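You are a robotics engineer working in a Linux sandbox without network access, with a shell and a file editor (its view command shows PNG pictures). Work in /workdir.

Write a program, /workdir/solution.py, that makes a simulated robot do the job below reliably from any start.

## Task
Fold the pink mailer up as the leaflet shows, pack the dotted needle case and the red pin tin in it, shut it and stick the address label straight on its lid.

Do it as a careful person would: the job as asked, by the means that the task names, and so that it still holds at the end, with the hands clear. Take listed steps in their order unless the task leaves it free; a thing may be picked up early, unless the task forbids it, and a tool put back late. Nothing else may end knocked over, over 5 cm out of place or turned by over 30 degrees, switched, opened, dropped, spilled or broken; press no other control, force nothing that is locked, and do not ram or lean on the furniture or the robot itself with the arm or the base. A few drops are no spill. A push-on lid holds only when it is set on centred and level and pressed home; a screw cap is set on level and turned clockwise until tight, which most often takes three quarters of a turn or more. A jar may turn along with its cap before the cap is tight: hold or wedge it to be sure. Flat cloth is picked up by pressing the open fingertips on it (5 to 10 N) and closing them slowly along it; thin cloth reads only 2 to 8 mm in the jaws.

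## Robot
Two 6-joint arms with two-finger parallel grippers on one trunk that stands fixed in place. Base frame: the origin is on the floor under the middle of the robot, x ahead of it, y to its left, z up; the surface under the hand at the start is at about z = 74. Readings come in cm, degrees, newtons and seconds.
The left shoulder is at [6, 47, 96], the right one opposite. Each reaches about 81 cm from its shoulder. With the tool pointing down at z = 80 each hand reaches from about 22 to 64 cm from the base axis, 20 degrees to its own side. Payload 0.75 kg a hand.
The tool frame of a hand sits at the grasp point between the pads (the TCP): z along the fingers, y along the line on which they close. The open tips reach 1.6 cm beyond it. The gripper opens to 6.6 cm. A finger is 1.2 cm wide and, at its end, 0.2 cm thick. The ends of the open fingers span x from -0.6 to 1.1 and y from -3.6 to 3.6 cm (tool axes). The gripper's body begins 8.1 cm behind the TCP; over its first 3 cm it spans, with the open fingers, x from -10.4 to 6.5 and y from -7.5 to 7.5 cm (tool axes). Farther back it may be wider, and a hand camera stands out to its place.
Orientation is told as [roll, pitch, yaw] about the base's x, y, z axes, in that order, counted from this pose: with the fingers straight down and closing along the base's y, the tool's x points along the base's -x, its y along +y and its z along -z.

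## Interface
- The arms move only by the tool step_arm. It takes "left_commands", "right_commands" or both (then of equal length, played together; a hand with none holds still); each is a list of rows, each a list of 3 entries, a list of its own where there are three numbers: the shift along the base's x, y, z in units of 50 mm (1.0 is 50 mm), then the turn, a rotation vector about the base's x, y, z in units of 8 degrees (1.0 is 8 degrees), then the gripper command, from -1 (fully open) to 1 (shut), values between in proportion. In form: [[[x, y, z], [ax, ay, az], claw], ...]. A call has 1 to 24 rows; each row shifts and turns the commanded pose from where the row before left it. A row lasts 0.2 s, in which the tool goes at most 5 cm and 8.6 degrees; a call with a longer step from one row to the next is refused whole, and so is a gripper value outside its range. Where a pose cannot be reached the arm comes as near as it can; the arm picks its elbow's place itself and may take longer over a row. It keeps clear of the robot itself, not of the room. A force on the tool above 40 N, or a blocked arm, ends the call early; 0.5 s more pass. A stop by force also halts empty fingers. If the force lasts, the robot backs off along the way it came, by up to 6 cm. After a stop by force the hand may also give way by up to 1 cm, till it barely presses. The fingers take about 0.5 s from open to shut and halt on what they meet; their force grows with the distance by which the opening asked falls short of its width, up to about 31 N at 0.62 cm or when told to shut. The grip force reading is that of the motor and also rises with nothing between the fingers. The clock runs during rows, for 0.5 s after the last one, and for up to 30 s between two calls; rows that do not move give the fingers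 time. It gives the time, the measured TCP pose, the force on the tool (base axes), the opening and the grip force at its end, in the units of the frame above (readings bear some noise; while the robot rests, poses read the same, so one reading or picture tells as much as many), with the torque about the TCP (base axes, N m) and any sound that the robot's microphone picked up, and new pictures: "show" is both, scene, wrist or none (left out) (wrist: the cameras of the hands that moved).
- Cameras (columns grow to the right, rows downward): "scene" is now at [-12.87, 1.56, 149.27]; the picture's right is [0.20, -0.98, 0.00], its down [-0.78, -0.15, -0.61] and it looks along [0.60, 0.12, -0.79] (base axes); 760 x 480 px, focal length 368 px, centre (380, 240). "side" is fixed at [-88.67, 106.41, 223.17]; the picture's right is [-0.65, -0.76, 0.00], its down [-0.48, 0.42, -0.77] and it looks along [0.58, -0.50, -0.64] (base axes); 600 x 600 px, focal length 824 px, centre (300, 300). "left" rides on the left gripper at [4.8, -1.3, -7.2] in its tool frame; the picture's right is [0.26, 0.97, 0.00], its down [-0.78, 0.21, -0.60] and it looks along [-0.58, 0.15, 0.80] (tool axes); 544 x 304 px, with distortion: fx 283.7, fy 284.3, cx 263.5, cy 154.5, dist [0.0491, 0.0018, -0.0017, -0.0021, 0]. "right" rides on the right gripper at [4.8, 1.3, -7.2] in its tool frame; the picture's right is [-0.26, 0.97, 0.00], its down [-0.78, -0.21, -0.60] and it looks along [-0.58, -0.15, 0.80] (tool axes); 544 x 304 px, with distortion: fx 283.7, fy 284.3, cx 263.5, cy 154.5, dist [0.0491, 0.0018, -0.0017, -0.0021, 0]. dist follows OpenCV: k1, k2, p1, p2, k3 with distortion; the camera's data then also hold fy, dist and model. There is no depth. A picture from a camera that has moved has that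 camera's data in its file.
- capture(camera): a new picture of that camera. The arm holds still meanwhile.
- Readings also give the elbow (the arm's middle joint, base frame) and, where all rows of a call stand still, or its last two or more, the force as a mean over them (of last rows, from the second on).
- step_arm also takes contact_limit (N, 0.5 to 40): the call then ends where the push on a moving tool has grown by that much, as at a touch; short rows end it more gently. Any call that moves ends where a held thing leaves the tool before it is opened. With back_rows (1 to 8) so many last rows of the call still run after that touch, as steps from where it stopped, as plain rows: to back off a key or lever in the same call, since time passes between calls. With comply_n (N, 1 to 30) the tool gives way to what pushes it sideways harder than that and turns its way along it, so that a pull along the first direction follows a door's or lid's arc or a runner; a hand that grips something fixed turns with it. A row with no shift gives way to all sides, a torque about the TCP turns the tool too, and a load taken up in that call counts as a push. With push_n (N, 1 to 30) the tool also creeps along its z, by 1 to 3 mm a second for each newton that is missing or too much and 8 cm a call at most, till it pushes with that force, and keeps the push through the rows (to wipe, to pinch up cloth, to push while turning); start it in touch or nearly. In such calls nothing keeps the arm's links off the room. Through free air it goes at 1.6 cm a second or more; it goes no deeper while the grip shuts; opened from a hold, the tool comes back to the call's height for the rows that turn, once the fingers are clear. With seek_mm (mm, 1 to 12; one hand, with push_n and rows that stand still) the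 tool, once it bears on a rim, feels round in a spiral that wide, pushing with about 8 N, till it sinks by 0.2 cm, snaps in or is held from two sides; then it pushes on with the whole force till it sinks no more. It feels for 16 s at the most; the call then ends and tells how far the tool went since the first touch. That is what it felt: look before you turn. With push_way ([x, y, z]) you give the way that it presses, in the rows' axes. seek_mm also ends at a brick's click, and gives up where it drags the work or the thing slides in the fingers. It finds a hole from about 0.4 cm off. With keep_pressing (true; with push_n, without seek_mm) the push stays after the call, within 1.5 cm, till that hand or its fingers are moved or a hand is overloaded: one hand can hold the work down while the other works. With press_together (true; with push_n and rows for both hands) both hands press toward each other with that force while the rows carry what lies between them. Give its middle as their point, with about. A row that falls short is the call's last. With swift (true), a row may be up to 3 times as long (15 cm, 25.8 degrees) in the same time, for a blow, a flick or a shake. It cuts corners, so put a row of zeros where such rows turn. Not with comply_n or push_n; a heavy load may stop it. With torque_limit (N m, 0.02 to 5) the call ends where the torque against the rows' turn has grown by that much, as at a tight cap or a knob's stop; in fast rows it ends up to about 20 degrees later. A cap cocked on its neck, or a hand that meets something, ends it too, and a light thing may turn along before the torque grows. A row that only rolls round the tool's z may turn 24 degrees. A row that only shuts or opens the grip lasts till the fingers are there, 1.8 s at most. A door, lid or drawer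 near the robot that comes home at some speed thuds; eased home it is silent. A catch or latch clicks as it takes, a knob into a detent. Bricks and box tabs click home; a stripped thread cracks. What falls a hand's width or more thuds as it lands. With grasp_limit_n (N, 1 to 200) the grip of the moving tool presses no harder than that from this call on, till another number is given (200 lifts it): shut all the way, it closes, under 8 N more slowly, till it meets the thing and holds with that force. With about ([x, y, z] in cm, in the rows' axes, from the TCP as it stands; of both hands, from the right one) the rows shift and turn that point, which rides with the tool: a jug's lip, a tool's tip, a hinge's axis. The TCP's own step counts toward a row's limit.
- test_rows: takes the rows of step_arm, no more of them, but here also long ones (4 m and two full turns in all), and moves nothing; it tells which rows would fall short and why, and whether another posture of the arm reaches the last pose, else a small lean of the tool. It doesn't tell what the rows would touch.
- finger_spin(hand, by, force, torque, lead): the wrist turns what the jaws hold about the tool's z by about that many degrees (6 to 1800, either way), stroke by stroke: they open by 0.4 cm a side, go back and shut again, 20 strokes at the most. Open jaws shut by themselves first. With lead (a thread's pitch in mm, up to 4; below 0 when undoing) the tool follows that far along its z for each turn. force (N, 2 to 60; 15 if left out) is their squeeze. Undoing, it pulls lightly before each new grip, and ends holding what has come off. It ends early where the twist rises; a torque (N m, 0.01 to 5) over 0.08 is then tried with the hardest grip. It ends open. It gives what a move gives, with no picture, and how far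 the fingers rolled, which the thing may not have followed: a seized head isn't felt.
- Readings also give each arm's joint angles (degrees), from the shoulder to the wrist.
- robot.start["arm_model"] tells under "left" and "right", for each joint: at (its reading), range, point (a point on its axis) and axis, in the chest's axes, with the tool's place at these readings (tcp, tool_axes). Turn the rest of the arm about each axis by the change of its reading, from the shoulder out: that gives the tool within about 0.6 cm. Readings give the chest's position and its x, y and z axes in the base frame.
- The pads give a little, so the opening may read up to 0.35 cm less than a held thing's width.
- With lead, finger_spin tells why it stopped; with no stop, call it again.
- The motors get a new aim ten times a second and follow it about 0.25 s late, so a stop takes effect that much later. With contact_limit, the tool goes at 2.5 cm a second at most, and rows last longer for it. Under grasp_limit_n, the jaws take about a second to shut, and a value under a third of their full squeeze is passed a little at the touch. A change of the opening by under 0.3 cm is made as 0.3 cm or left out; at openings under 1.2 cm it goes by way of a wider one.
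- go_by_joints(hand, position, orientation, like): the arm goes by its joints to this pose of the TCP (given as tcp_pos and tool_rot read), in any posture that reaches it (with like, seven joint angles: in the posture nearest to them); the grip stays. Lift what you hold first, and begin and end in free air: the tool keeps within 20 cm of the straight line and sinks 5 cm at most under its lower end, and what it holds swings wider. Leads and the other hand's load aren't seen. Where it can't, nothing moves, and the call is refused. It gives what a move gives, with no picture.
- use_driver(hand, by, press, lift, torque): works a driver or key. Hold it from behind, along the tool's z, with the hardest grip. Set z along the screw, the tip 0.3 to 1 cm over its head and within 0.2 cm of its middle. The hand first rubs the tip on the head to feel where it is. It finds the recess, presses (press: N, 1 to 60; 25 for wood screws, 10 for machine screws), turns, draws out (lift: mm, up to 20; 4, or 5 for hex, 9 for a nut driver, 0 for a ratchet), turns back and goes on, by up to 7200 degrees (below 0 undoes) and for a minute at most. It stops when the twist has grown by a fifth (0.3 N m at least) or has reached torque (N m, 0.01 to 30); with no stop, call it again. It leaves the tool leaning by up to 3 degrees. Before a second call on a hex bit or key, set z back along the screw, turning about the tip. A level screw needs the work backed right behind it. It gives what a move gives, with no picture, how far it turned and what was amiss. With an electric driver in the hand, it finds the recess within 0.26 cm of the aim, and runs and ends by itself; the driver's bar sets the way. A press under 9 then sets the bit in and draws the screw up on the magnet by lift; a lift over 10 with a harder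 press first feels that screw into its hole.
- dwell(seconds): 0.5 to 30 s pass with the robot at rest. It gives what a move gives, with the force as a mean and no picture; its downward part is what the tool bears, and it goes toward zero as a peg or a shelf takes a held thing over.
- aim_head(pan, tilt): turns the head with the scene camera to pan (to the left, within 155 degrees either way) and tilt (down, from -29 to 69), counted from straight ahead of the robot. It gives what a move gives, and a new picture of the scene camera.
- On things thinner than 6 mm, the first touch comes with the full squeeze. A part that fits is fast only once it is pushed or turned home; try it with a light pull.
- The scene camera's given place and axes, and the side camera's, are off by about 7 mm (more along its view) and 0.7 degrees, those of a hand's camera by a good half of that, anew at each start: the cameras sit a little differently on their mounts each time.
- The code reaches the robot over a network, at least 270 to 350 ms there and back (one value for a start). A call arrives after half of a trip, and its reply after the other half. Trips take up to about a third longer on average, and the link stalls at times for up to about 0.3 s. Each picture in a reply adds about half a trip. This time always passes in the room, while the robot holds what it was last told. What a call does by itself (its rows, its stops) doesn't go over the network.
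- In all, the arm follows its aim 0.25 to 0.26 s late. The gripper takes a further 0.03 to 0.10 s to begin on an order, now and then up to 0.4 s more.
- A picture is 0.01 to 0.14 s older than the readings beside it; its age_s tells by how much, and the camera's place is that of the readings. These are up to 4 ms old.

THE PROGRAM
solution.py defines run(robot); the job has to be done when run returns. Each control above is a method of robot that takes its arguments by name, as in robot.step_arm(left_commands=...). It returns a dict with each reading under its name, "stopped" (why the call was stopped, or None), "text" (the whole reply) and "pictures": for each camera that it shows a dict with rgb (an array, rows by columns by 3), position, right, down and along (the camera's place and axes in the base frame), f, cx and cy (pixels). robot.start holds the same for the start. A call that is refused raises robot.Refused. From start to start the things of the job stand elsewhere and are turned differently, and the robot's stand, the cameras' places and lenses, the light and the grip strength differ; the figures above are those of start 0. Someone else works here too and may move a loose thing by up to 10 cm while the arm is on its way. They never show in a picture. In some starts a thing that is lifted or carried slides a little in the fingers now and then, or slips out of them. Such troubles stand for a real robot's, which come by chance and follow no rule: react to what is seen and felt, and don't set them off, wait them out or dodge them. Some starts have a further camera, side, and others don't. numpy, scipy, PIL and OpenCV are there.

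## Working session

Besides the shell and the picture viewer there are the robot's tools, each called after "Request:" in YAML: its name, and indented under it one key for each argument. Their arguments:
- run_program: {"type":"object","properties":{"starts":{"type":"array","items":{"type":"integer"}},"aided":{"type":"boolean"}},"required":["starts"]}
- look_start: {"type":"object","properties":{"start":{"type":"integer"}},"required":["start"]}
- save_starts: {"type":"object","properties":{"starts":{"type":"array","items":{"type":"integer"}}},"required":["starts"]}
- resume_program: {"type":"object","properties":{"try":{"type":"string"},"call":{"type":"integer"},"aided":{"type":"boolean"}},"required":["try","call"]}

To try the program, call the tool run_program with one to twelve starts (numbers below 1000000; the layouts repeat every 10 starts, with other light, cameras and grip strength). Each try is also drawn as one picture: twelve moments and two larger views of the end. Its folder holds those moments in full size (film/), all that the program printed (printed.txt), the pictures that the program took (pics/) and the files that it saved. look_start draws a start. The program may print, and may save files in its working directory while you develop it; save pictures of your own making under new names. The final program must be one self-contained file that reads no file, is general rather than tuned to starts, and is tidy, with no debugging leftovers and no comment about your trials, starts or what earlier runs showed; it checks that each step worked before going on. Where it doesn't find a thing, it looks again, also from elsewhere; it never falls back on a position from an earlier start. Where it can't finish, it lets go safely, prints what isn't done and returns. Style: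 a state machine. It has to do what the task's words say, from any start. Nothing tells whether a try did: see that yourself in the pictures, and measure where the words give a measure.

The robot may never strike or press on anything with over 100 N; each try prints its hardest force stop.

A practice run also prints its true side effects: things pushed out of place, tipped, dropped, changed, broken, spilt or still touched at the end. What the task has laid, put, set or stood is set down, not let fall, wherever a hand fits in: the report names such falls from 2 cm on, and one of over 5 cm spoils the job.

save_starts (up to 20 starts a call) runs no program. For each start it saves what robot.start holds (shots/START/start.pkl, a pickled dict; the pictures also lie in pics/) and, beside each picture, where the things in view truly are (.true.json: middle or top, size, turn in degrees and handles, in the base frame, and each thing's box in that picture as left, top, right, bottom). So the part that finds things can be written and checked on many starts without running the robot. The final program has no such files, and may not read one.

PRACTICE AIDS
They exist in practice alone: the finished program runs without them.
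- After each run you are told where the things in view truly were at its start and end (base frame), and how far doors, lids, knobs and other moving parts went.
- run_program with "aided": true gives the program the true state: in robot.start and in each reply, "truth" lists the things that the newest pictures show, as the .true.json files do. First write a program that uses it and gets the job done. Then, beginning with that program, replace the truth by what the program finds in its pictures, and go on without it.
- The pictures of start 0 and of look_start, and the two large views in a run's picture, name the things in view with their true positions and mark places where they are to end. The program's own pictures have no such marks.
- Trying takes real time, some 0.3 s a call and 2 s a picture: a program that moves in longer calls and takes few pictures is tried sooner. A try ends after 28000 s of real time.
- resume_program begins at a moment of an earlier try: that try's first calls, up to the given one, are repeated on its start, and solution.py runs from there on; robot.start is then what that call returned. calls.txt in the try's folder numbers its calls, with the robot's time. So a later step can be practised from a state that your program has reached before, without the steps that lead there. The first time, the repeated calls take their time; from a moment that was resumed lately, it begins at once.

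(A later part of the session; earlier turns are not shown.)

```bash
cd /workdir; ls; ls dev; wc -l dev/*.py; cat dev/fold.py
```

```text
dev
pics
runs
shots
solution.py
start0
tmp
arm.py
base.py
build.py
bundle.py
cam.py
dbg.py
dry.py
e1.py
e10.py
e11.py
e12.py
e13.py
e14.py
e15.py
e16.py
e17.py
e18.py
e19.py
e2.py
e20.py
e21.py
e22.py
e23.py
e24.py
e3.py
e4.py
e5.py
e6.py
e7.py
e8.py
e9.py
fake.py
fitoff.py
fold.py
geo.py
hull.py
kin.py
lg.py
lib0.py
mk.sh
model.py
mont.py
o.sh
off.py
plan.py
room.py
show.sh
sight.py
starts.json
   236 dev/arm.py
    66 dev/base.py
    17 dev/build.py
    89 dev/bundle.py
    24 dev/cam.py
    50 dev/dbg.py
   101 dev/dry.py
    26 dev/e1.py
    19 dev/e10.py
    27 dev/e11.py
    37 dev/e12.py
    27 dev/e13.py
    15 dev/e14.py
    22 dev/e15.py
    44 dev/e16.py
    37 dev/e17.py
    33 dev/e18.py
    32 dev/e19.py
    27 dev/e2.py
    31 dev/e20.py
    37 dev/e21.py
    49 dev/e22.py
    37 dev/e23.py
    45 dev/e24.py
    13 dev/e3.py
     8 dev/e4.py
    30 dev/e5.py
    29 dev/e6.py
    29 dev/e7.py
    23 dev/e8.py
    27 dev/e9.py
     2 dev/fake.py
    23 dev/fitoff.py
   357 dev/fold.py
    76 dev/geo.py
    11 dev/hull.py
    26 dev/kin.py
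     7 dev/lg.py
   104 dev/lib0.py
   128 dev/model.py
    19 dev/mont.py
    24 dev/off.py
    39 dev/plan.py
    28 dev/room.py
   312 dev/sight.py
  2443 total

# ----------------------------------------------------------------- folding

def rest_angle(bend):
    """Where a crease comes to rest after it has been bent this far."""
    return 0.55 * max(bend - 8, 0)


def across(R, way):
    """The line on which the jaws close, pointing the same way as `way`."""
    return R[:, 1] * np.sign(R[:, 1] @ way)


def outward(box, name):
    """The way in which a flap points while the mailer lies flat."""
    return box.way(*PANELS[name][2], 0)


def free_edge(box, name, aside):
    """A point on the outer face of a flap's free edge, and the way in which the flap points."""
    _, _, out, outline = PANELS[name]
    u, v = np.multiply(out, np.dot(outline, out).max()) + aside * np.abs(out[::-1])
    return box.at(u, v, -SKIN, name), box.frames[name][0] @ vec(*out, 0)


def stance(box, s, out, ahead, roll):
    """Tool axes for a hand that leans out to side s and towards the front; at roll 0 its camera is on the lid's side."""
    return leaning(box.way(s * np.tan(np.radians(out)), -np.tan(np.radians(ahead)), 1),
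                   box.way(-s * sin(roll), cos(roll), 0))


def spring(box, name, rest, stiffness, radius):
    """The force with which a flap must be pushed at this distance from its crease."""
    angle = box.angle[name]
    return stiffness * max(angle - max(rest, rest_angle(angle)), 0) / radius * box.frames[name][0][:, 2]


def finger_reach(R, way):
    """How far the ends of the shut fingers stand out from the tip in this direction."""
    return max(R @ vec(x, y * (0.2 + 0.25 * back), -back) @ way for back in (0, 2.2) for y in (-1, 1)
               for x in (-0.6 - 0.42 * back, 0.6 + 0.15 * back))


def under_edge(box, name, aside, R, width, out, bite=1.4):
    """Where the hand is when the pad of its outer finger bears a raised flap."""
    edge, way = free_edge(box, name, aside)
    pad = -R[:, 2]
    if way @ out < pad @ out:
        pad = way
    bite = min(bite, (edge[2] - box.place[2] - 0.25) / max(pad[2], 0.01)) if way @ out > 0 else bite
    return edge - bite * pad - across(R, out) * width / 2


class Folder(Base):
    def hand(self, s):
        """The arm on the side of the mailer where u has this sign."""
        return self.right if s > 0 else self.left

    def room(self, arm, tip, R, width=GAPE):
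        """How freely a hand stands at a pose: 1 is enough."""
        return min(ease(arm, tip, R) / 5, 2 * clearance(hull(tip, R, width), self.blocks), 1.5)

    def look_pose(self, s):
        return self.box.at(17 * s, -1.5, 10.5), stance(self.box, s, 5, 4, -90)

    def look(self, expected=(), shift=1.0, twist=4):
        """Draws both hands back and measures the mailer; `expected` is {crease: (angle, doubt)}."""
        self.belief.expect(dict(expected))
        for attempt in range(3):
            if attempt:
                self.survey()
            self.belief.loosen(shift, twist)
            self.travel({self.hand(s): self.look_pose(s) for s in (-1, 1)}, OPEN, show="wrist", grasp_limit_n=200)
            share = self.belief.observe([self.view(arm.name) for arm in self.arms], (0, -9, 9), 70)
            self.report("look", round(share, 2))
            if share > FITS:
                return
        raise Failed("the mailer cannot be made out")

    def glance(self, arm):
        """Checks in a hand's picture that the mailer is still about where it was taken to be."""
        before = self.box
        self.belief.loosen(0.7, 2)
        share = self.belief.observe([self.view(arm.name)])
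        self.report("  glance", round(share, 2), self.box.place - before.place, round(self.box.yaw - before.yaw, 1))
        return share > FITS and np.linalg.norm(self.box.place - before.place) < 2.5 and abs(self.box.yaw - before.yaw) < 6

    def approach(self, poses, grips, back=7):
        """Takes hands to {arm: (tip, R)}, the last stretch along their fingers."""
        paths = {arm: arm.swing_to(tip - back * R[:, 2], R) for arm, (tip, R) in poses.items()}
        longest = max(map(len, paths.values()))
        for arm, (tip, R) in poses.items():
            paths[arm][0].grip = grips[arm]
            paths[arm] += [Way()] * (longest - len(paths[arm])) + [Way(tip - 1.5 * R[:, 2], rows=3), Way(tip, rows=3)]
        return self.move(paths, step=4.5, swing=8, grasp_limit_n=200)

    def press(self, arm, force=21):
        """Presses down with the fingertips where they stand, until the arm reads this force."""
        for _ in range(5):
            missing = force - arm.force[2]
            if missing < 3 and arm.push[2]:
                break
            self.go(arm, Way(push=arm.push - np.clip(0.75 * missing, 2, 13) * Z, rows=2), free=False, leading=0)
        self.report("   press", arm.push, arm.force)

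    def leave(self, *arms, back=8):
        """Draws hands back along their fingers."""
        return self.move({arm: [Way(push=np.zeros(3), rows=2), Way(arm.aimed[0] - back * arm.aimed[1][:, 2])]
                          for arm in arms})

    def lift_plan(self, arm, name, aside):
        """The best upright stance and inward tilt for lifting a flat flap, after their score."""
        edge, out = free_edge(self.box, name, aside)[0], outward(self.box, name)
        along, options = np.cross(Z, out), []
        for slant in (0, 0.18, -0.18, 0.36, -0.36):
            for camera in (along, -along):
                R = leaning(Z + slant * along, camera)
                first = self.room(arm, edge - 2.4 * out, turn(7 * along) @ R)
                for tilt in (42, 34, 26):
                    tilted = turn(-tilt * along) @ R
                    free = min(first, self.room(arm, edge - 6.5 * out + 3 * across(tilted, out), tilted), 1)
                    options.append((4 * free + tilt / 42 - (3 if name == "front" else 0.6) * abs(slant)
                                    - 0.001 * np.linalg.norm(rotvec(R @ arm.aimed[1].T)), R, tilt))
                    if free >= min(first, 1):
                        break
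        return max(options, key=lambda option: option[0])

    def lift_edge(self, arm, name, aside):
        """Clamps a flat flap between one fingertip at its edge and one pressed on the card, and tips it up."""
        _, upright, tilt = self.lift_plan(arm, name, aside)
        edge, out = free_edge(self.box, name, aside)[0], outward(self.box, name)
        along = np.cross(Z, out)
        self.report("  lift", name, tilt, round(upright[:, 2] @ along, 2))

        def posed(finger, side, lean, width, **more):
            R = turn(lean * along) @ upright
            return Way(finger - side * across(R, out) * width / 2, R, **more)

        start = posed(edge + 0.6 * out + 5 * Z, 1, 5.5, GAPE)
        self.travel({arm: (start.tip, start.R)}, OPEN, show="wrist")
        if not self.glance(arm):
            return False
        edge = free_edge(self.box, name, aside)[0]
        start = posed(edge + 0.6 * out + 0.6 * Z, 1, 5.5, GAPE)
        self.go(arm, Way(start.tip + 1.5 * Z, rows=2), Way(start.tip, rows=3), grasp_limit_n=200)
        self.go(arm, Way(rows=5), Way(start.tip - 1.3 * out, rows=10), Way(rows=1), free=False,
                push_n=3, push_way=[0, 0, -1])
        tip, R = arm.pose()
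        finger = edge - 0.7 * out + (tip + across(R, out) * GAPE / 2 - edge)[2] * Z
        self.belief.state[POSE[:2]] -= 0.9 * out[:2]
        arm.goal = arm.solve(posed(finger, 1, 5.5, GAPE).tip, start.R, arm.goal)[0]
        arm.told = arm.goal + arm.lead
        steps = [(3.4, GAPE), (2.4, 6.28), (1.3, 5.96)] if name == "front" else [(3.9, GAPE), (2.9, 6.28), (1.9, 5.96), (0.9, 5.64)]
        self.go(arm, posed(finger, 1, *steps[0], push=-10 * Z - 3 * out, rows=4), free=False, leading=0)
        self.press(arm, 24)
        push = arm.push
        self.go(arm, *[posed(finger + 0.115 * max(2.4 - lean, 0) * Z - (GAPE - width) / 4 * out, 1, lean, width,
                             grip=jaws(width), push=push, rows=4) for lean, width in steps[1:]], free=False, leading=0)
        self.grip(arm, SHUT, 6)
        clamped, (tip, R) = arm.width, arm.aimed
        anchor = tip - across(R, out) * clamped / 2
        for leans in (np.linspace(steps[-1][0], -16, 7), np.linspace(-16, -tilt, 7)):
            self.go(arm, *[posed(anchor, -1, lean, clamped - 0.6 * sin(lean) ** 2, push=push, rows=2)
                           for lean in leans[1:]], free=False)
            self.report("   tilt", round(leans[-1]), round(clamped, 2), arm.width, arm.force)
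            held = arm.width > clamped - 1.0
            if not held:
                break
        tip, R = arm.aimed
        self.insist(arm, Way(push=0.6 * push), Way(tip + 0.2 * across(R, out), grip=jaws(arm.width + 0.45), rows=2),
                    Way(anchor + across(R, out) * GAPE / 2 + 0.3 * Z, grip=OPEN, rows=2),
                    Way(tip + out + 3.5 * Z, turn(0.4 * tilt * along) @ R))
        self.belief.expect({name: (rest_angle((1.35 if "ear" in name[0] else 1.0) * tilt) if held else 4, 6)})
        return held

    def take_plan(self, name, aside):
        """A stance in which the left hand can take a raised flap, and where the right one holds the mailer down."""
        box, arm, holder = self.box, self.left, self.right
        edge, out = free_edge(box, name, aside)[0], outward(box, name)
        poses = [(edge - 2.4 * out, leaning(Z + 0.2 * out + slant * box.v, camera))
                 for slant in (0, 0.15, -0.15, 0.3, -0.3) for camera in (-box.v, box.v)]
        tip, R = max(poses, key=lambda pose: min(self.room(arm, *pose), 1) - abs(pose[1][:, 2] @ box.v)
                     - 0.002 * abs(arm.posture(*pose)[0][5] - 50))
        body, options = np.vstack([hull(tip, R), hull(tip - 2 * out + 2 * Z, R, 1)]), []
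        for u, v in ((5, aside), (7, aside), (7, aside / 2), (5, 0), (1, aside)):
            for lean in (-out, -Y, unit(-Y - out)):
                for camera in (out, box.v, -box.v):
                    hold = box.at(u, v, SKIN), leaning(Z + 0.47 * lean, camera)
                    options.append((min(gap(body, hull(*hold, 0)), 3) + 2 * min(self.room(holder, *hold, 0), 1)
                                    - 0.05 * abs(v - aside) - 0.02 * u, hold))
        return R, max(options, key=lambda option: option[0])[1]

    def take_flap(self, name, aside):
        """Takes a raised flap between the left hand's jaws, turning it nearly upright."""
        box, arm, out = self.box, self.left, outward(self.box, name)
        R, hold = self.take_plan(name, aside)
        ways = []
        for k, width in zip(np.linspace(0, 1, 6), (4.5, 4.5, 3.5, 2.5, 1.7, 1.2)):
            angle = box.angle[name] + k * (76 - box.angle[name])
            bent = box.bent({name: angle} if "ear" in name[0] else {name: angle - 36 * k, ("rim", -1): 12 * k, ("outer", -1): 24 * k})
            ways.append(Way(under_edge(bent, name, aside, R, width, out, 2.2) - 0.15 * out, R, jaws(width), rows=3))
        self.approach({arm: (ways[0].tip + 1.1 * out, R), self.right: hold}, {arm: jaws(4.5), self.right: SHUT}, 5)
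        self.press(self.right)
        self.go(arm, *ways, free=False)
        self.grip(arm, SHUT)
        self.leave(self.right, back=12)
        self.report("  take", arm.width)
        return 0.1 < arm.width < 0.7

    def drag(self, arm, stops):
        """Slides the mailer, held by one hand, through these (place, yaw)."""
        box, (tip, R) = self.box, arm.aimed
        held, yaw, ways = box.local(tip), box.yaw, [Way(tip + 0.4 * Z, rows=2)]
        for place, yaw in stops:
            there = Mailer(place, yaw, list(box.angle.values()))
            ways.append(Way(there.at(*held) + 0.4 * Z, there.R @ box.R.T @ R))
        self.go(arm, *ways, Way(ways[-1].tip - 0.4 * Z, rows=3), step=1.2, swing=4)
        self.belief.state[POSE] = *stops[-1][0], yaw

    def bend_front(self, target):
        """Pushes the raised front wall over, so far that it springs back to upright."""
        box, arm, holder, ways = self.box, self.right, self.left, []
        rest = box.angle["front"]
        for angle in np.linspace(rest, target, 14):
            bent = box.bent({"front": angle})
            R = stance(box, 1, 8, np.interp(angle, (25, 110), (7, 25)), -90)
            width = np.interp(angle, (60, 130), (GAPE, 4.5))
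            ways.append(Way(under_edge(bent, "front", 3.2, R, width, -box.v), R, jaws(width),
                            spring(bent, "front", rest, 0.67, 4.6) + 1.5 * box.v * (angle < 70), rows=2))
        hold = box.at(-4.5, 3.2, SKIN), stance(box, -1, 33, -8, 90)
        self.approach({arm: (ways[0].tip - 1.0 * box.v, ways[0].R), holder: hold}, {arm: ways[0].grip, holder: SHUT}, 6)
        self.press(holder)
        for part in (ways[:8], ways[8:] + [Way(rows=12)]):
            self.go(arm, *part, free=False)
            self.report("   front", box.local(arm.tip) - box.local(arm.aimed[0]), arm.force)
        back = [way for way in ways[::-1] if way.tip @ box.v > under_edge(box.bent({"front": 72}), "front", 3.2, way.R, 6, -box.v) @ box.v]
        self.go(arm, *[Way(way.tip, way.R, way.grip) for way in back[1::2] + back[-1:]], Way(back[-1].tip - 0.5 * box.v + 5 * Z))
        self.leave(holder)

    @staticmethod
    def ear_pinch(box):
        """The pose in which the fingers lie along the left back ear, slanted towards the lid."""
        R = box.frames["back ear", -1][0]
        return box.at(-9.9, 8.0, 0, ("back ear", -1)), leaning(R @ vec(-cos(36), sin(36), 0), R[:, 1])

    def bend_back(self, target):
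        """Pinches the left back ear and rolls the back wall over the base, which the board holds flat."""
        box, arm, ear, ways = self.box, self.left, ("back ear", -1), []
        for angle in np.linspace(max(box.angle["back"], 14), target, 15):
            bent = box.bent({"back": angle, ear: np.interp(angle, (14, 90, 160), (42, 0, -30)),
                             "lid": min(0, 1.7 * (152 - angle))})
            ways.append(Way(*self.ear_pinch(bent), push=-np.interp(angle, (60, 150), (0, 9)) * Z, rows=2))
        self.approach({arm: (ways[0].tip, ways[0].R)}, {arm: jaws(3.2)}, 5)
        self.grip(arm, SHUT)
        self.report("  pinch", arm.width)
        if not 0.1 < arm.width < 0.7:
            self.leave(arm)
            return
        for part in (ways[1:8], ways[8:] + [Way(rows=8)]):
            self.go(arm, *part)
            self.report("   roll", arm.tip - arm.aimed[0], rotvec(arm.pose()[1] @ arm.aimed[1].T), arm.force, arm.width)
        self.go(arm, *ways[-2:5:-1])
        self.grip(arm, jaws(3.5))
        self.leave(arm, back=6)

    def hold_base(self, s):
        """Where the other hand holds the base down while side s is folded."""
        box = self.box
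        return box.at(-3.9 * s, 0, SKIN), stance(box, -s, 12, 10, 0)

    def ear_ways(self, ear, target):
        """A fingertip's path round an ear's hinge, from behind the ear to the target angle."""
        box, (kind, s), ways = self.box, ear, []
        t, rest, wall = (1 if kind == "back ear" else -1), box.angle[ear], PANELS[ear][0]
        stances = np.array(((45, -30, -82), (37, 0, -138), (32, 3, -184)) if t > 0 else
                           ((4, 17, 8), (14, 10, 12), (30, -8, -25)))
        for angle in np.linspace(rest - 17, target, 12):
            bent = box.bent({ear: angle, wall: np.interp(angle, (80, 120), (box.angle[wall], 89))})
            R = stance(box, s, *[np.interp(angle, (0, 70, 130), column) for column in stances.T])
            radius = np.interp(angle, (40, 85, 130), (3.8, 2.9, 4.1))
            ways.append(Way(bent.at((EAR_U + radius) * s, 6.9 * t, -SKIN - finger_reach(R, bent.frames[ear][0][:, 2]), ear), R,
                            push=spring(bent, ear, rest, 0.2, radius) * (1 - (angle > 90) * abs(box.v)), rows=2))
            ways[-1].angle = angle
        return ways

    def bend_ears(self, s, ears):
        """Pushes ears of one side far into the box, so that they spring back to square."""
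        arm, holder = self.hand(s), self.hand(-s)
        for k, ear in enumerate(ears):
            target = 134 if ear[0] == "back ear" else 124
            ways = self.ear_ways(ear, target)
            poses = {arm: (ways[0].tip, ways[0].R), **({} if k else {holder: self.hold_base(s)})}
            self.approach(poses, {arm: SHUT, holder: SHUT}, 8)
            if not k:
                self.press(holder)
            for part in (ways[1:7], ways[7:] + [Way(rows=2)]):
                self.go(arm, *part, free=False)
                self.report("   ear", self.box.local(arm.tip) - self.box.local(arm.aimed[0]), arm.force)
            back = [Way(way.tip, way.R) for way in ways[-2::-1] if way.angle > 50]
            self.go(arm, *back, Way(back[-1].tip - 7 * back[-1].R[:, 2]))
            self.belief.expect({ear: (rest_angle(target), 10)})
        self.leave(holder, back=9)

    @staticmethod
    def side_shape(box, s, outer, elbow):
        return box.bent({("outer", s): outer, ("rim", s): elbow / 2, ("inner", s): elbow / 2})

    def raise_side(self, s):
        """Pushes a side flap up from the board until it stands by itself."""
        box, arm, flap, out = self.box, self.hand(s), ("inner", s), s * self.box.u
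        start, ways = box.angle[flap] + box.angle["rim", s], []
        for k in np.linspace(0, 1, 10):
            outer = box.angle["outer", s] * (1 - k) + 84 * k ** 1.2
            bent = box.bent({("outer", s): outer, ("rim", s): box.angle["rim", s] * (1 - k) + 16 * k,
                             flap: box.angle[flap] * (1 - k) + 26 * k})
            R = stance(box, s, np.interp(k, (0.2, 0.9), (8, 26)), 4, 180)
            width = np.interp(k, (0.4, 1), (GAPE, 4.5))
            ways.append(Way(under_edge(bent, flap, 0, R, width, out, 1.6), R, jaws(width),
                            (1 + k) * bent.frames[flap][0][:, 2] - out * (1 - k), rows=2))
        holder = self.hand(-s)
        self.approach({arm: (ways[0].tip + 1.0 * out, ways[0].R), holder: self.hold_base(s)}, {arm: OPEN, holder: SHUT}, 8)
        self.press(holder)
        for part in (ways[:4], ways[4:]):
            self.go(arm, *part, free=False)
            self.report("   raise", box.local(arm.tip) - box.local(arm.aimed[0]), arm.force)
        self.go(arm, *[Way(way.tip, way.R, way.grip) for way in ways[-2:4:-1]], Way(ways[5].tip + 0.5 * out + 4.5 * Z))
        self.belief.expect({("outer", s): (42, 5), ("rim", s): (5, 5), flap: (17, 5)})

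    def roll_side(self, s):
        """Rolls a standing side flap over the ears with one finger, the other backing the wall, and squeezes it home."""
        box, arm, holder, flap, out, ways = self.box, self.hand(s), self.hand(-s), ("inner", s), s * self.box.u, []
        first = box.angle["outer", s], box.angle["rim", s] + box.angle[flap]
        for outer, elbow, lean, slack, force in (
                (first[0] - 14, first[1], 25, None, 0), (first[0], first[1], 25, None, 0.5), (60, 32, 25, None, 1.2),
                (76, 40, 25, None, 1.8), (90, 50, 25, None, 2.4), (92, 70, 25, 1.4, 3), (92, 90, 25, 0.5, 3.5),
                (91, 110, 22, 0.1, 3), (90, 130, 17, 0, 2), (90, 155, 8, 0, 1), (90, 174, 0, 0, 0)):
            bent, R = self.side_shape(box, s, outer, elbow), stance(box, s, lean, 20 - 0.72 * lean, 180)
            finger = bent.at(s * (INNER_U + 3.3), 0, -SKIN - 0.15, flap)
            width = np.interp(outer, (30, 80), (2, 5)) if slack is None else min((HALF_U + SKIN + slack - box.local(finger)[0] * s) / cos(lean), GAPE)
            ways.append(Way(finger + across(R, out) * width / 2, R, jaws(width), force * bent.frames[flap][0][:, 2], rows=3))
        self.go(arm, Way(arm.aimed[0] + 1.5 * Z), Way(ways[0].tip + 5.5 * Z + 0.8 * out, ways[0].R, ways[0].grip), Way(rows=2),
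                Way(ways[0].tip + 0.8 * out, rows=3))
        for part in (ways[1:5], ways[5:7], ways[7:9]):
            self.go(arm, *part, free=False, show="scene")
            self.report("   over", box.local(arm.tip) - box.local(arm.aimed[0]), arm.force, arm.width)
        self.leave(holder, back=6)
        self.go(holder, Way(holder.aimed[0] - 9 * out + 3 * Z))
        self.go(arm, *ways[9:], free=False, grasp_limit_n=12)
        self.report("   over", box.local(arm.tip) - box.local(arm.aimed[0]), arm.force, arm.width)
        self.grip(arm, SHUT, 12)
        self.report("   squeezed", arm.width)
        self.grip(arm, SHUT, 25)
        self.report("   squeezed", arm.width)
        self.go(arm, Way(push=-6 * Z, rows=4), free=False, show="scene")
        self.report("   pressed", arm.width, arm.force)
        self.go(arm, Way(grip=jaws(3), push=np.zeros(3), rows=4), grasp_limit_n=200)
        self.leave(arm, back=7)
```

```bash
cd /workdir; cat dev/geo.py dev/arm.py
```

```text
import re

import cv2
import numpy as np
from scipy import ndimage
from scipy.optimize import least_squares

HANDS = ("left", "right")
X, Y, Z = np.eye(3)
DOWN = np.diag([-1.0, 1.0, -1.0])       # tool axes at roll = pitch = yaw = 0
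TIP = np.array([0.3, 0.0, 1.6])         # middle of the fingertips in the tool frame, cm
GAPE = 6.6                              # widest opening of the jaws, cm
OPEN, SHUT = -1.0, 1.0


# ---------------------------------------------------------------- geometry

def vec(*parts):
    return np.array(parts, float)


def unit(v):
    return np.asarray(v, float) / np.linalg.norm(v)


def turn(rotvec):
    """Rotation matrix of a rotation vector in degrees."""
    return cv2.Rodrigues(np.radians(np.asarray(rotvec, float)))[0]


def rotvec(R):
    """Rotation vector, in degrees, of a rotation matrix."""
    w = vec(R[2, 1] - R[1, 2], R[0, 2] - R[2, 0], R[1, 0] - R[0, 1]) / 2
    s, c = np.linalg.norm(w), (np.trace(R) - 1) / 2
    if s < 1e-6:
        return np.degrees(w if c > 0 else cv2.Rodrigues(R)[0].ravel())
    return np.degrees(w / s * np.arctan2(s, c))


def from_rpy(rpy):
    return turn(Z * rpy[2]) @ turn(Y * rpy[1]) @ turn(X * rpy[0]) @ DOWN


def to_rpy(R):
    M = R @ DOWN.T
    return np.degrees([np.arctan2(M[2, 1], M[2, 2]), -np.arcsin(M[2, 0]), np.arctan2(M[1, 0], M[0, 0])])


def aim(z, x):
    """Tool axes with the fingers along z and the hand camera on the side of x."""
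    z = unit(z)
    x = unit(x - z * (x @ z))
    return np.column_stack([x, np.cross(z, x), z])


def orthonormal(M):
    U, _, Vt = np.linalg.svd(np.asarray(M, float))
    return U @ Vt


def wrap(angle):
    return (angle + 180) % 360 - 180


def sin(angle):
    return np.sin(np.radians(angle))


def cos(angle):
    return np.cos(np.radians(angle))


def jaws(width):
    """Gripper command for an opening in cm."""
    return float(np.clip(1 - 2 * width / GAPE, -1, 1))


# -------------------------------------------------------------------- arms

JOINTS = [0, 1, 3, 4, 5, 6]                             # the joints that move
PLAY = vec(0.14, 0.78, 0.43, 0.2, 0.2, 0.16)            # lag by friction, degrees
STIFFNESS = vec(1.2, 4.6, 4.0, 0.8, 1.5, 0.2)           # N m per degree


class Stopped(Exception):
    """The robot broke off a move."""


class Arm:
    """One arm: its kinematics, its last reading and what it has been told.

    Poses are those of the point between the fingertips. The joints truly
    stand at their readings plus `offset`, which the hand camera measures.
    """

    def __init__(self, name, start):
        model, chest = start["arm_model"][name], vec(*start["chest position"])
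        self.name = name
        self.side = 1 if name == "left" else -1
        self.zero = np.array(model["at"])[JOINTS]
        self.limits = np.array(model["range"])[JOINTS]
        self.points = np.array(model["point"])[JOINTS] + chest
        self.axes = np.array([unit(a) for a in np.array(model["axis"])[JOINTS]])
        self.home_R = orthonormal(np.array(model["tool_axes"]).T)
        self.home_tip = model["tcp"] + chest + self.home_R @ TIP
        self.offset = np.zeros(6)
        self.read(start)
        self.grip = jaws(self.width)
        self.goal, self.told, self.lead = self.q.copy(), self.q.copy(), np.zeros(6)
        self.push, self.trust = np.zeros(3), 0.0

    def forward(self, q):
        """Fingertip place, tool axes and Jacobian (per degree) at these angles."""
        R, t, points, axes = np.eye(3), np.zeros(3), [], []
        for point, axis, angle in zip(self.points, self.axes, q - self.zero):
            points.append(R @ point + t)
            axes.append(R @ axis)
            Q = turn(axis * angle)
            t, R = t + R @ (point - Q @ point), R @ Q
        tip, axes = R @ self.home_tip + t, np.array(axes)
        return tip, R @ self.home_R, np.vstack([np.radians(np.cross(axes, tip - points).T), axes.T])

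    def inverse(self, tip, R, q):
        """Angles near q for a pose, and by how much they miss it."""
        for _ in range(40):
            at, axes, J = self.forward(q)
            miss = np.r_[tip - at, rotvec(R @ axes.T)]
            if np.abs(miss).max() < 3e-3:
                break
            step = np.linalg.solve(J.T @ J + 1e-4 * np.eye(6), J.T @ miss)
            q = np.clip(q + step * min(1, 15 / np.abs(step).max()), *self.limits.T)
        return q, np.abs(miss).max()

    def read(self, reply):
        R = from_rpy(reply[self.name + "_tool_rot"])
        tip = reply[self.name + "_tcp_pos"] + R @ TIP
        self.q = self.inverse(tip, R, np.array(reply[self.name + "_joint angles"])[JOINTS])[0]
        self.force = vec(*reply[self.name + "_force"])
        self.width = reply[self.name + "_gripper_width"]

    def pose(self, q=None):
        return self.forward((self.q if q is None else q) + self.offset)[:2]

    @property
    def tip(self):
        return self.pose()[0]

    @property
    def aimed(self):
        return self.pose(self.goal)

    def solve(self, tip, R, near):
        q, miss = self.inverse(tip, R, near + self.offset)
        return q - self.offset, miss

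    def posture(self, tip, R):
        """Angles for a pose with the elbow up and the wrist least twisted, and their miss."""
        waist = self.side * np.degrees(np.arctan2(self.points[0][1] - tip[1], tip[0] - self.points[0][0]))
        found = [self.solve(tip, R, vec(waist, 35, 80, 0, 70, roll)) for roll in (-110, 0, 110)]
        return min(found, key=lambda option: option[1] + 1e-4 * np.abs(option[0][3:]).sum())

    def swing_to(self, tip, R):
        """Waypoints on a straight line to a pose, the wrist turning the way that its joints allow."""
        start, q = self.aimed[0], self.posture(tip, R)[0]
        parts = int(np.ceil(np.abs(q - self.goal).max() / 30 + 1e-6))
        return [Way(start + (tip - start) * k / parts, self.pose(self.goal + (q - self.goal) * k / parts)[1])
                for k in range(1, parts + 1)]

    def tcp(self, q):
        tip, R, _ = self.forward(q)
        return tip - R @ TIP, R

    def bracing(self, q, push):
        """Joint offsets with which the tool exerts this force."""
        return np.degrees(self.forward(q)[2][:3].T @ push) / 100 / STIFFNESS


class Way:
    """A waypoint; what is left out stays. `push`, a force to exert there, ends when the hand moves on."""

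    def __init__(self, tip=None, R=None, grip=None, push=None, rows=1):
        self.tip, self.R, self.grip, self.push, self.rows = tip, R, grip, push, rows


class Body:
    """Plays waypoints on both arms, leading each joint by its friction lag."""

    def __init__(self, robot):
        self.robot = robot
        self.left, self.right = self.arms = [Arm(name, robot.start) for name in HANDS]
        self.reply = robot.start

    def other(self, arm):
        return self.right if arm is self.left else self.left

    def note(self, reply):
        self.reply = reply
        for arm in self.arms:
            arm.read(reply)
        return reply

    @staticmethod
    def spread(paths, step, swing):
        """Cuts lists of waypoints into rows that run together."""
        rows = {arm: [] for arm in paths}
        last = {arm: (*arm.aimed, arm.grip, arm.push) for arm in paths}
        longest = max(len(ways) for ways in paths.values())
        for ways in zip(*(ways + [Way()] * (longest - len(ways)) for ways in paths.values())):
            legs, count = {}, 1
            for arm, way in zip(paths, ways):
                tip, R, grip, push = last[arm]
                last[arm] = (tip if way.tip is None else way.tip, R if way.R is None else way.R,
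                             grip if way.grip is None else way.grip,
                             push * (way.tip is None) if way.push is None else way.push)
                push = push * (way.tip is None or way.push is not None)
                legs[arm] = tip, last[arm][0] - tip, R, rotvec(last[arm][1] @ R.T), push
                count = max(count, way.rows, np.linalg.norm(legs[arm][1]) / step, np.linalg.norm(legs[arm][3]) / swing)
            count = int(np.ceil(count - 0.01))
            for arm, (tip, shift, R, twist, push) in legs.items():
                rows[arm] += [(tip + shift * k, turn(twist * k) @ R, last[arm][2], push + (last[arm][3] - push) * k)
                              for k in np.arange(1, count + 1) / count]
        return rows

    def move(self, paths, step=3.0, swing=6.0, free=True, leading=20, show=None, **options):
        """Runs {arm: [Way, ...]}; False where a hand fell short or met what it was feeling for."""
        plans = {}
        for arm, rows in self.spread(paths, step, swing).items():
            goal, lead, plans[arm] = arm.goal, arm.lead, []
            braced = goal + arm.bracing(goal, arm.push)
            for tip, R, grip, push in rows:
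                goal, before = arm.solve(tip, R, goal)[0], braced
                braced = goal + arm.bracing(goal, push)
                lead = np.clip(lead + leading * (braced - before), -PLAY, PLAY)
                plans[arm].append((braced + lead, grip, goal, lead, push))
        plans = self.limit_steps(plans)
        count = len(next(iter(plans.values())))
        for first in range(0, count, 24):
            pictures = {"show": show} if show and first + 24 >= count else {}
            if not self.send({arm: plan[first:first + 24] for arm, plan in plans.items()}, {**options, **pictures}):
                if self.reply["stopped"] and "contact_limit" not in options:
                    raise Stopped(self.reply["stopped"])
                return False
        for arm in paths if free else ():
            if not arm.push.any():
                arm.told = arm.told + (1 - arm.trust) * (arm.q - arm.goal)
                arm.trust = 0.6
        return True

    @staticmethod
    def limit_steps(plans):
        """Splits rows that the leads have made longer than a row may be."""
        split = {arm: [] for arm in plans}
        for entries in zip(*plans.values()):
            before = {arm: split[arm][-1][0] if split[arm] else arm.told for arm in plans}
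            parts = 1
            for arm, entry in zip(plans, entries):
                (p0, R0), (p1, R1) = arm.tcp(before[arm]), arm.tcp(entry[0])
                parts = max(parts, np.linalg.norm(p1 - p0) / 4.7, np.linalg.norm(rotvec(R1 @ R0.T)) / 8.2)
            parts = int(np.ceil(parts))
            for arm, (told, *rest) in zip(plans, entries):
                split[arm] += [(before[arm] + (told - before[arm]) * k / parts, *rest) for k in range(1, parts + 1)]
        return split

    def send(self, plans, options):
        commands, poses = {}, {}
        for arm, plan in plans.items():
            poses[arm] = [arm.tcp(q) for q in [arm.told] + [entry[0] for entry in plan]]
            commands[arm.name + "_commands"] = [
                [((p1 - p0) / 5).tolist(), (rotvec(R1 @ R0.T) / 8).tolist(), float(entry[1])]
                for (p0, R0), (p1, R1), entry in zip(poses[arm], poses[arm][1:], plan)]
        reply = self.note(self.robot.step_arm(**commands, **options))
        short = reply["stopped"] or "out of reach" in reply["text"]
        row = re.search(r"in row (\d+).*row's line", reply["stopped"] or "")
        for arm, plan in plans.items():
            k = min(int(row.group(1)), len(plan)) if row else len(plan)
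            arm.told, arm.grip, arm.goal, arm.lead, arm.push = plan[k - 1]
            if row:
                (p0, _), (p1, R) = poses[arm][k - 1:k + 1]
                way = (p1 - p0) / max(np.linalg.norm(p1 - p0), 1e-6)
                p1 = p1 + way * ((arm.tcp(arm.q)[0] - p1) @ way)
                arm.told = arm.inverse(p1 + R @ TIP, R, arm.q)[0]
            elif short:
                arm.told = arm.q.copy()
            if short:
                arm.goal, arm.lead, arm.push = arm.q.copy(), np.clip(arm.told - arm.q, -PLAY, PLAY), np.zeros(3)
            if short or "push_n" in options:
                arm.trust = 0.0
        for arm in self.arms if short else ():
            if arm not in plans:
                arm.goal, arm.told, arm.lead, arm.push = arm.q.copy(), arm.q.copy(), np.zeros(6), np.zeros(3)
        return not short

    def grip(self, arm, grip, limit=None):
        """Works the jaws alone and waits for them."""
        options = {} if limit is None else {"grasp_limit_n": limit}
        arm.grip = grip
        self.note(self.robot.step_arm(**{arm.name + "_commands": [[[0, 0, 0], [0, 0, 0], grip]]}, **options))

    def go(self, arm, *ways, **options):
        return self.move({arm: list(ways)}, **options)

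    def insist(self, arm, *ways):
        """Runs a way out of contact, taking it up again from its second point if the robot breaks it off."""
        try:
            self.go(arm, *ways)
        except Stopped:
            self.go(arm, *ways[1:])

    def touch(self, arm, shift, limit=4.0):
        """Moves slowly until the hand meets something; True if it did."""
        return not self.go(arm, Way(arm.aimed[0] + shift), step=0.3, free=False, leading=0, contact_limit=limit)
```

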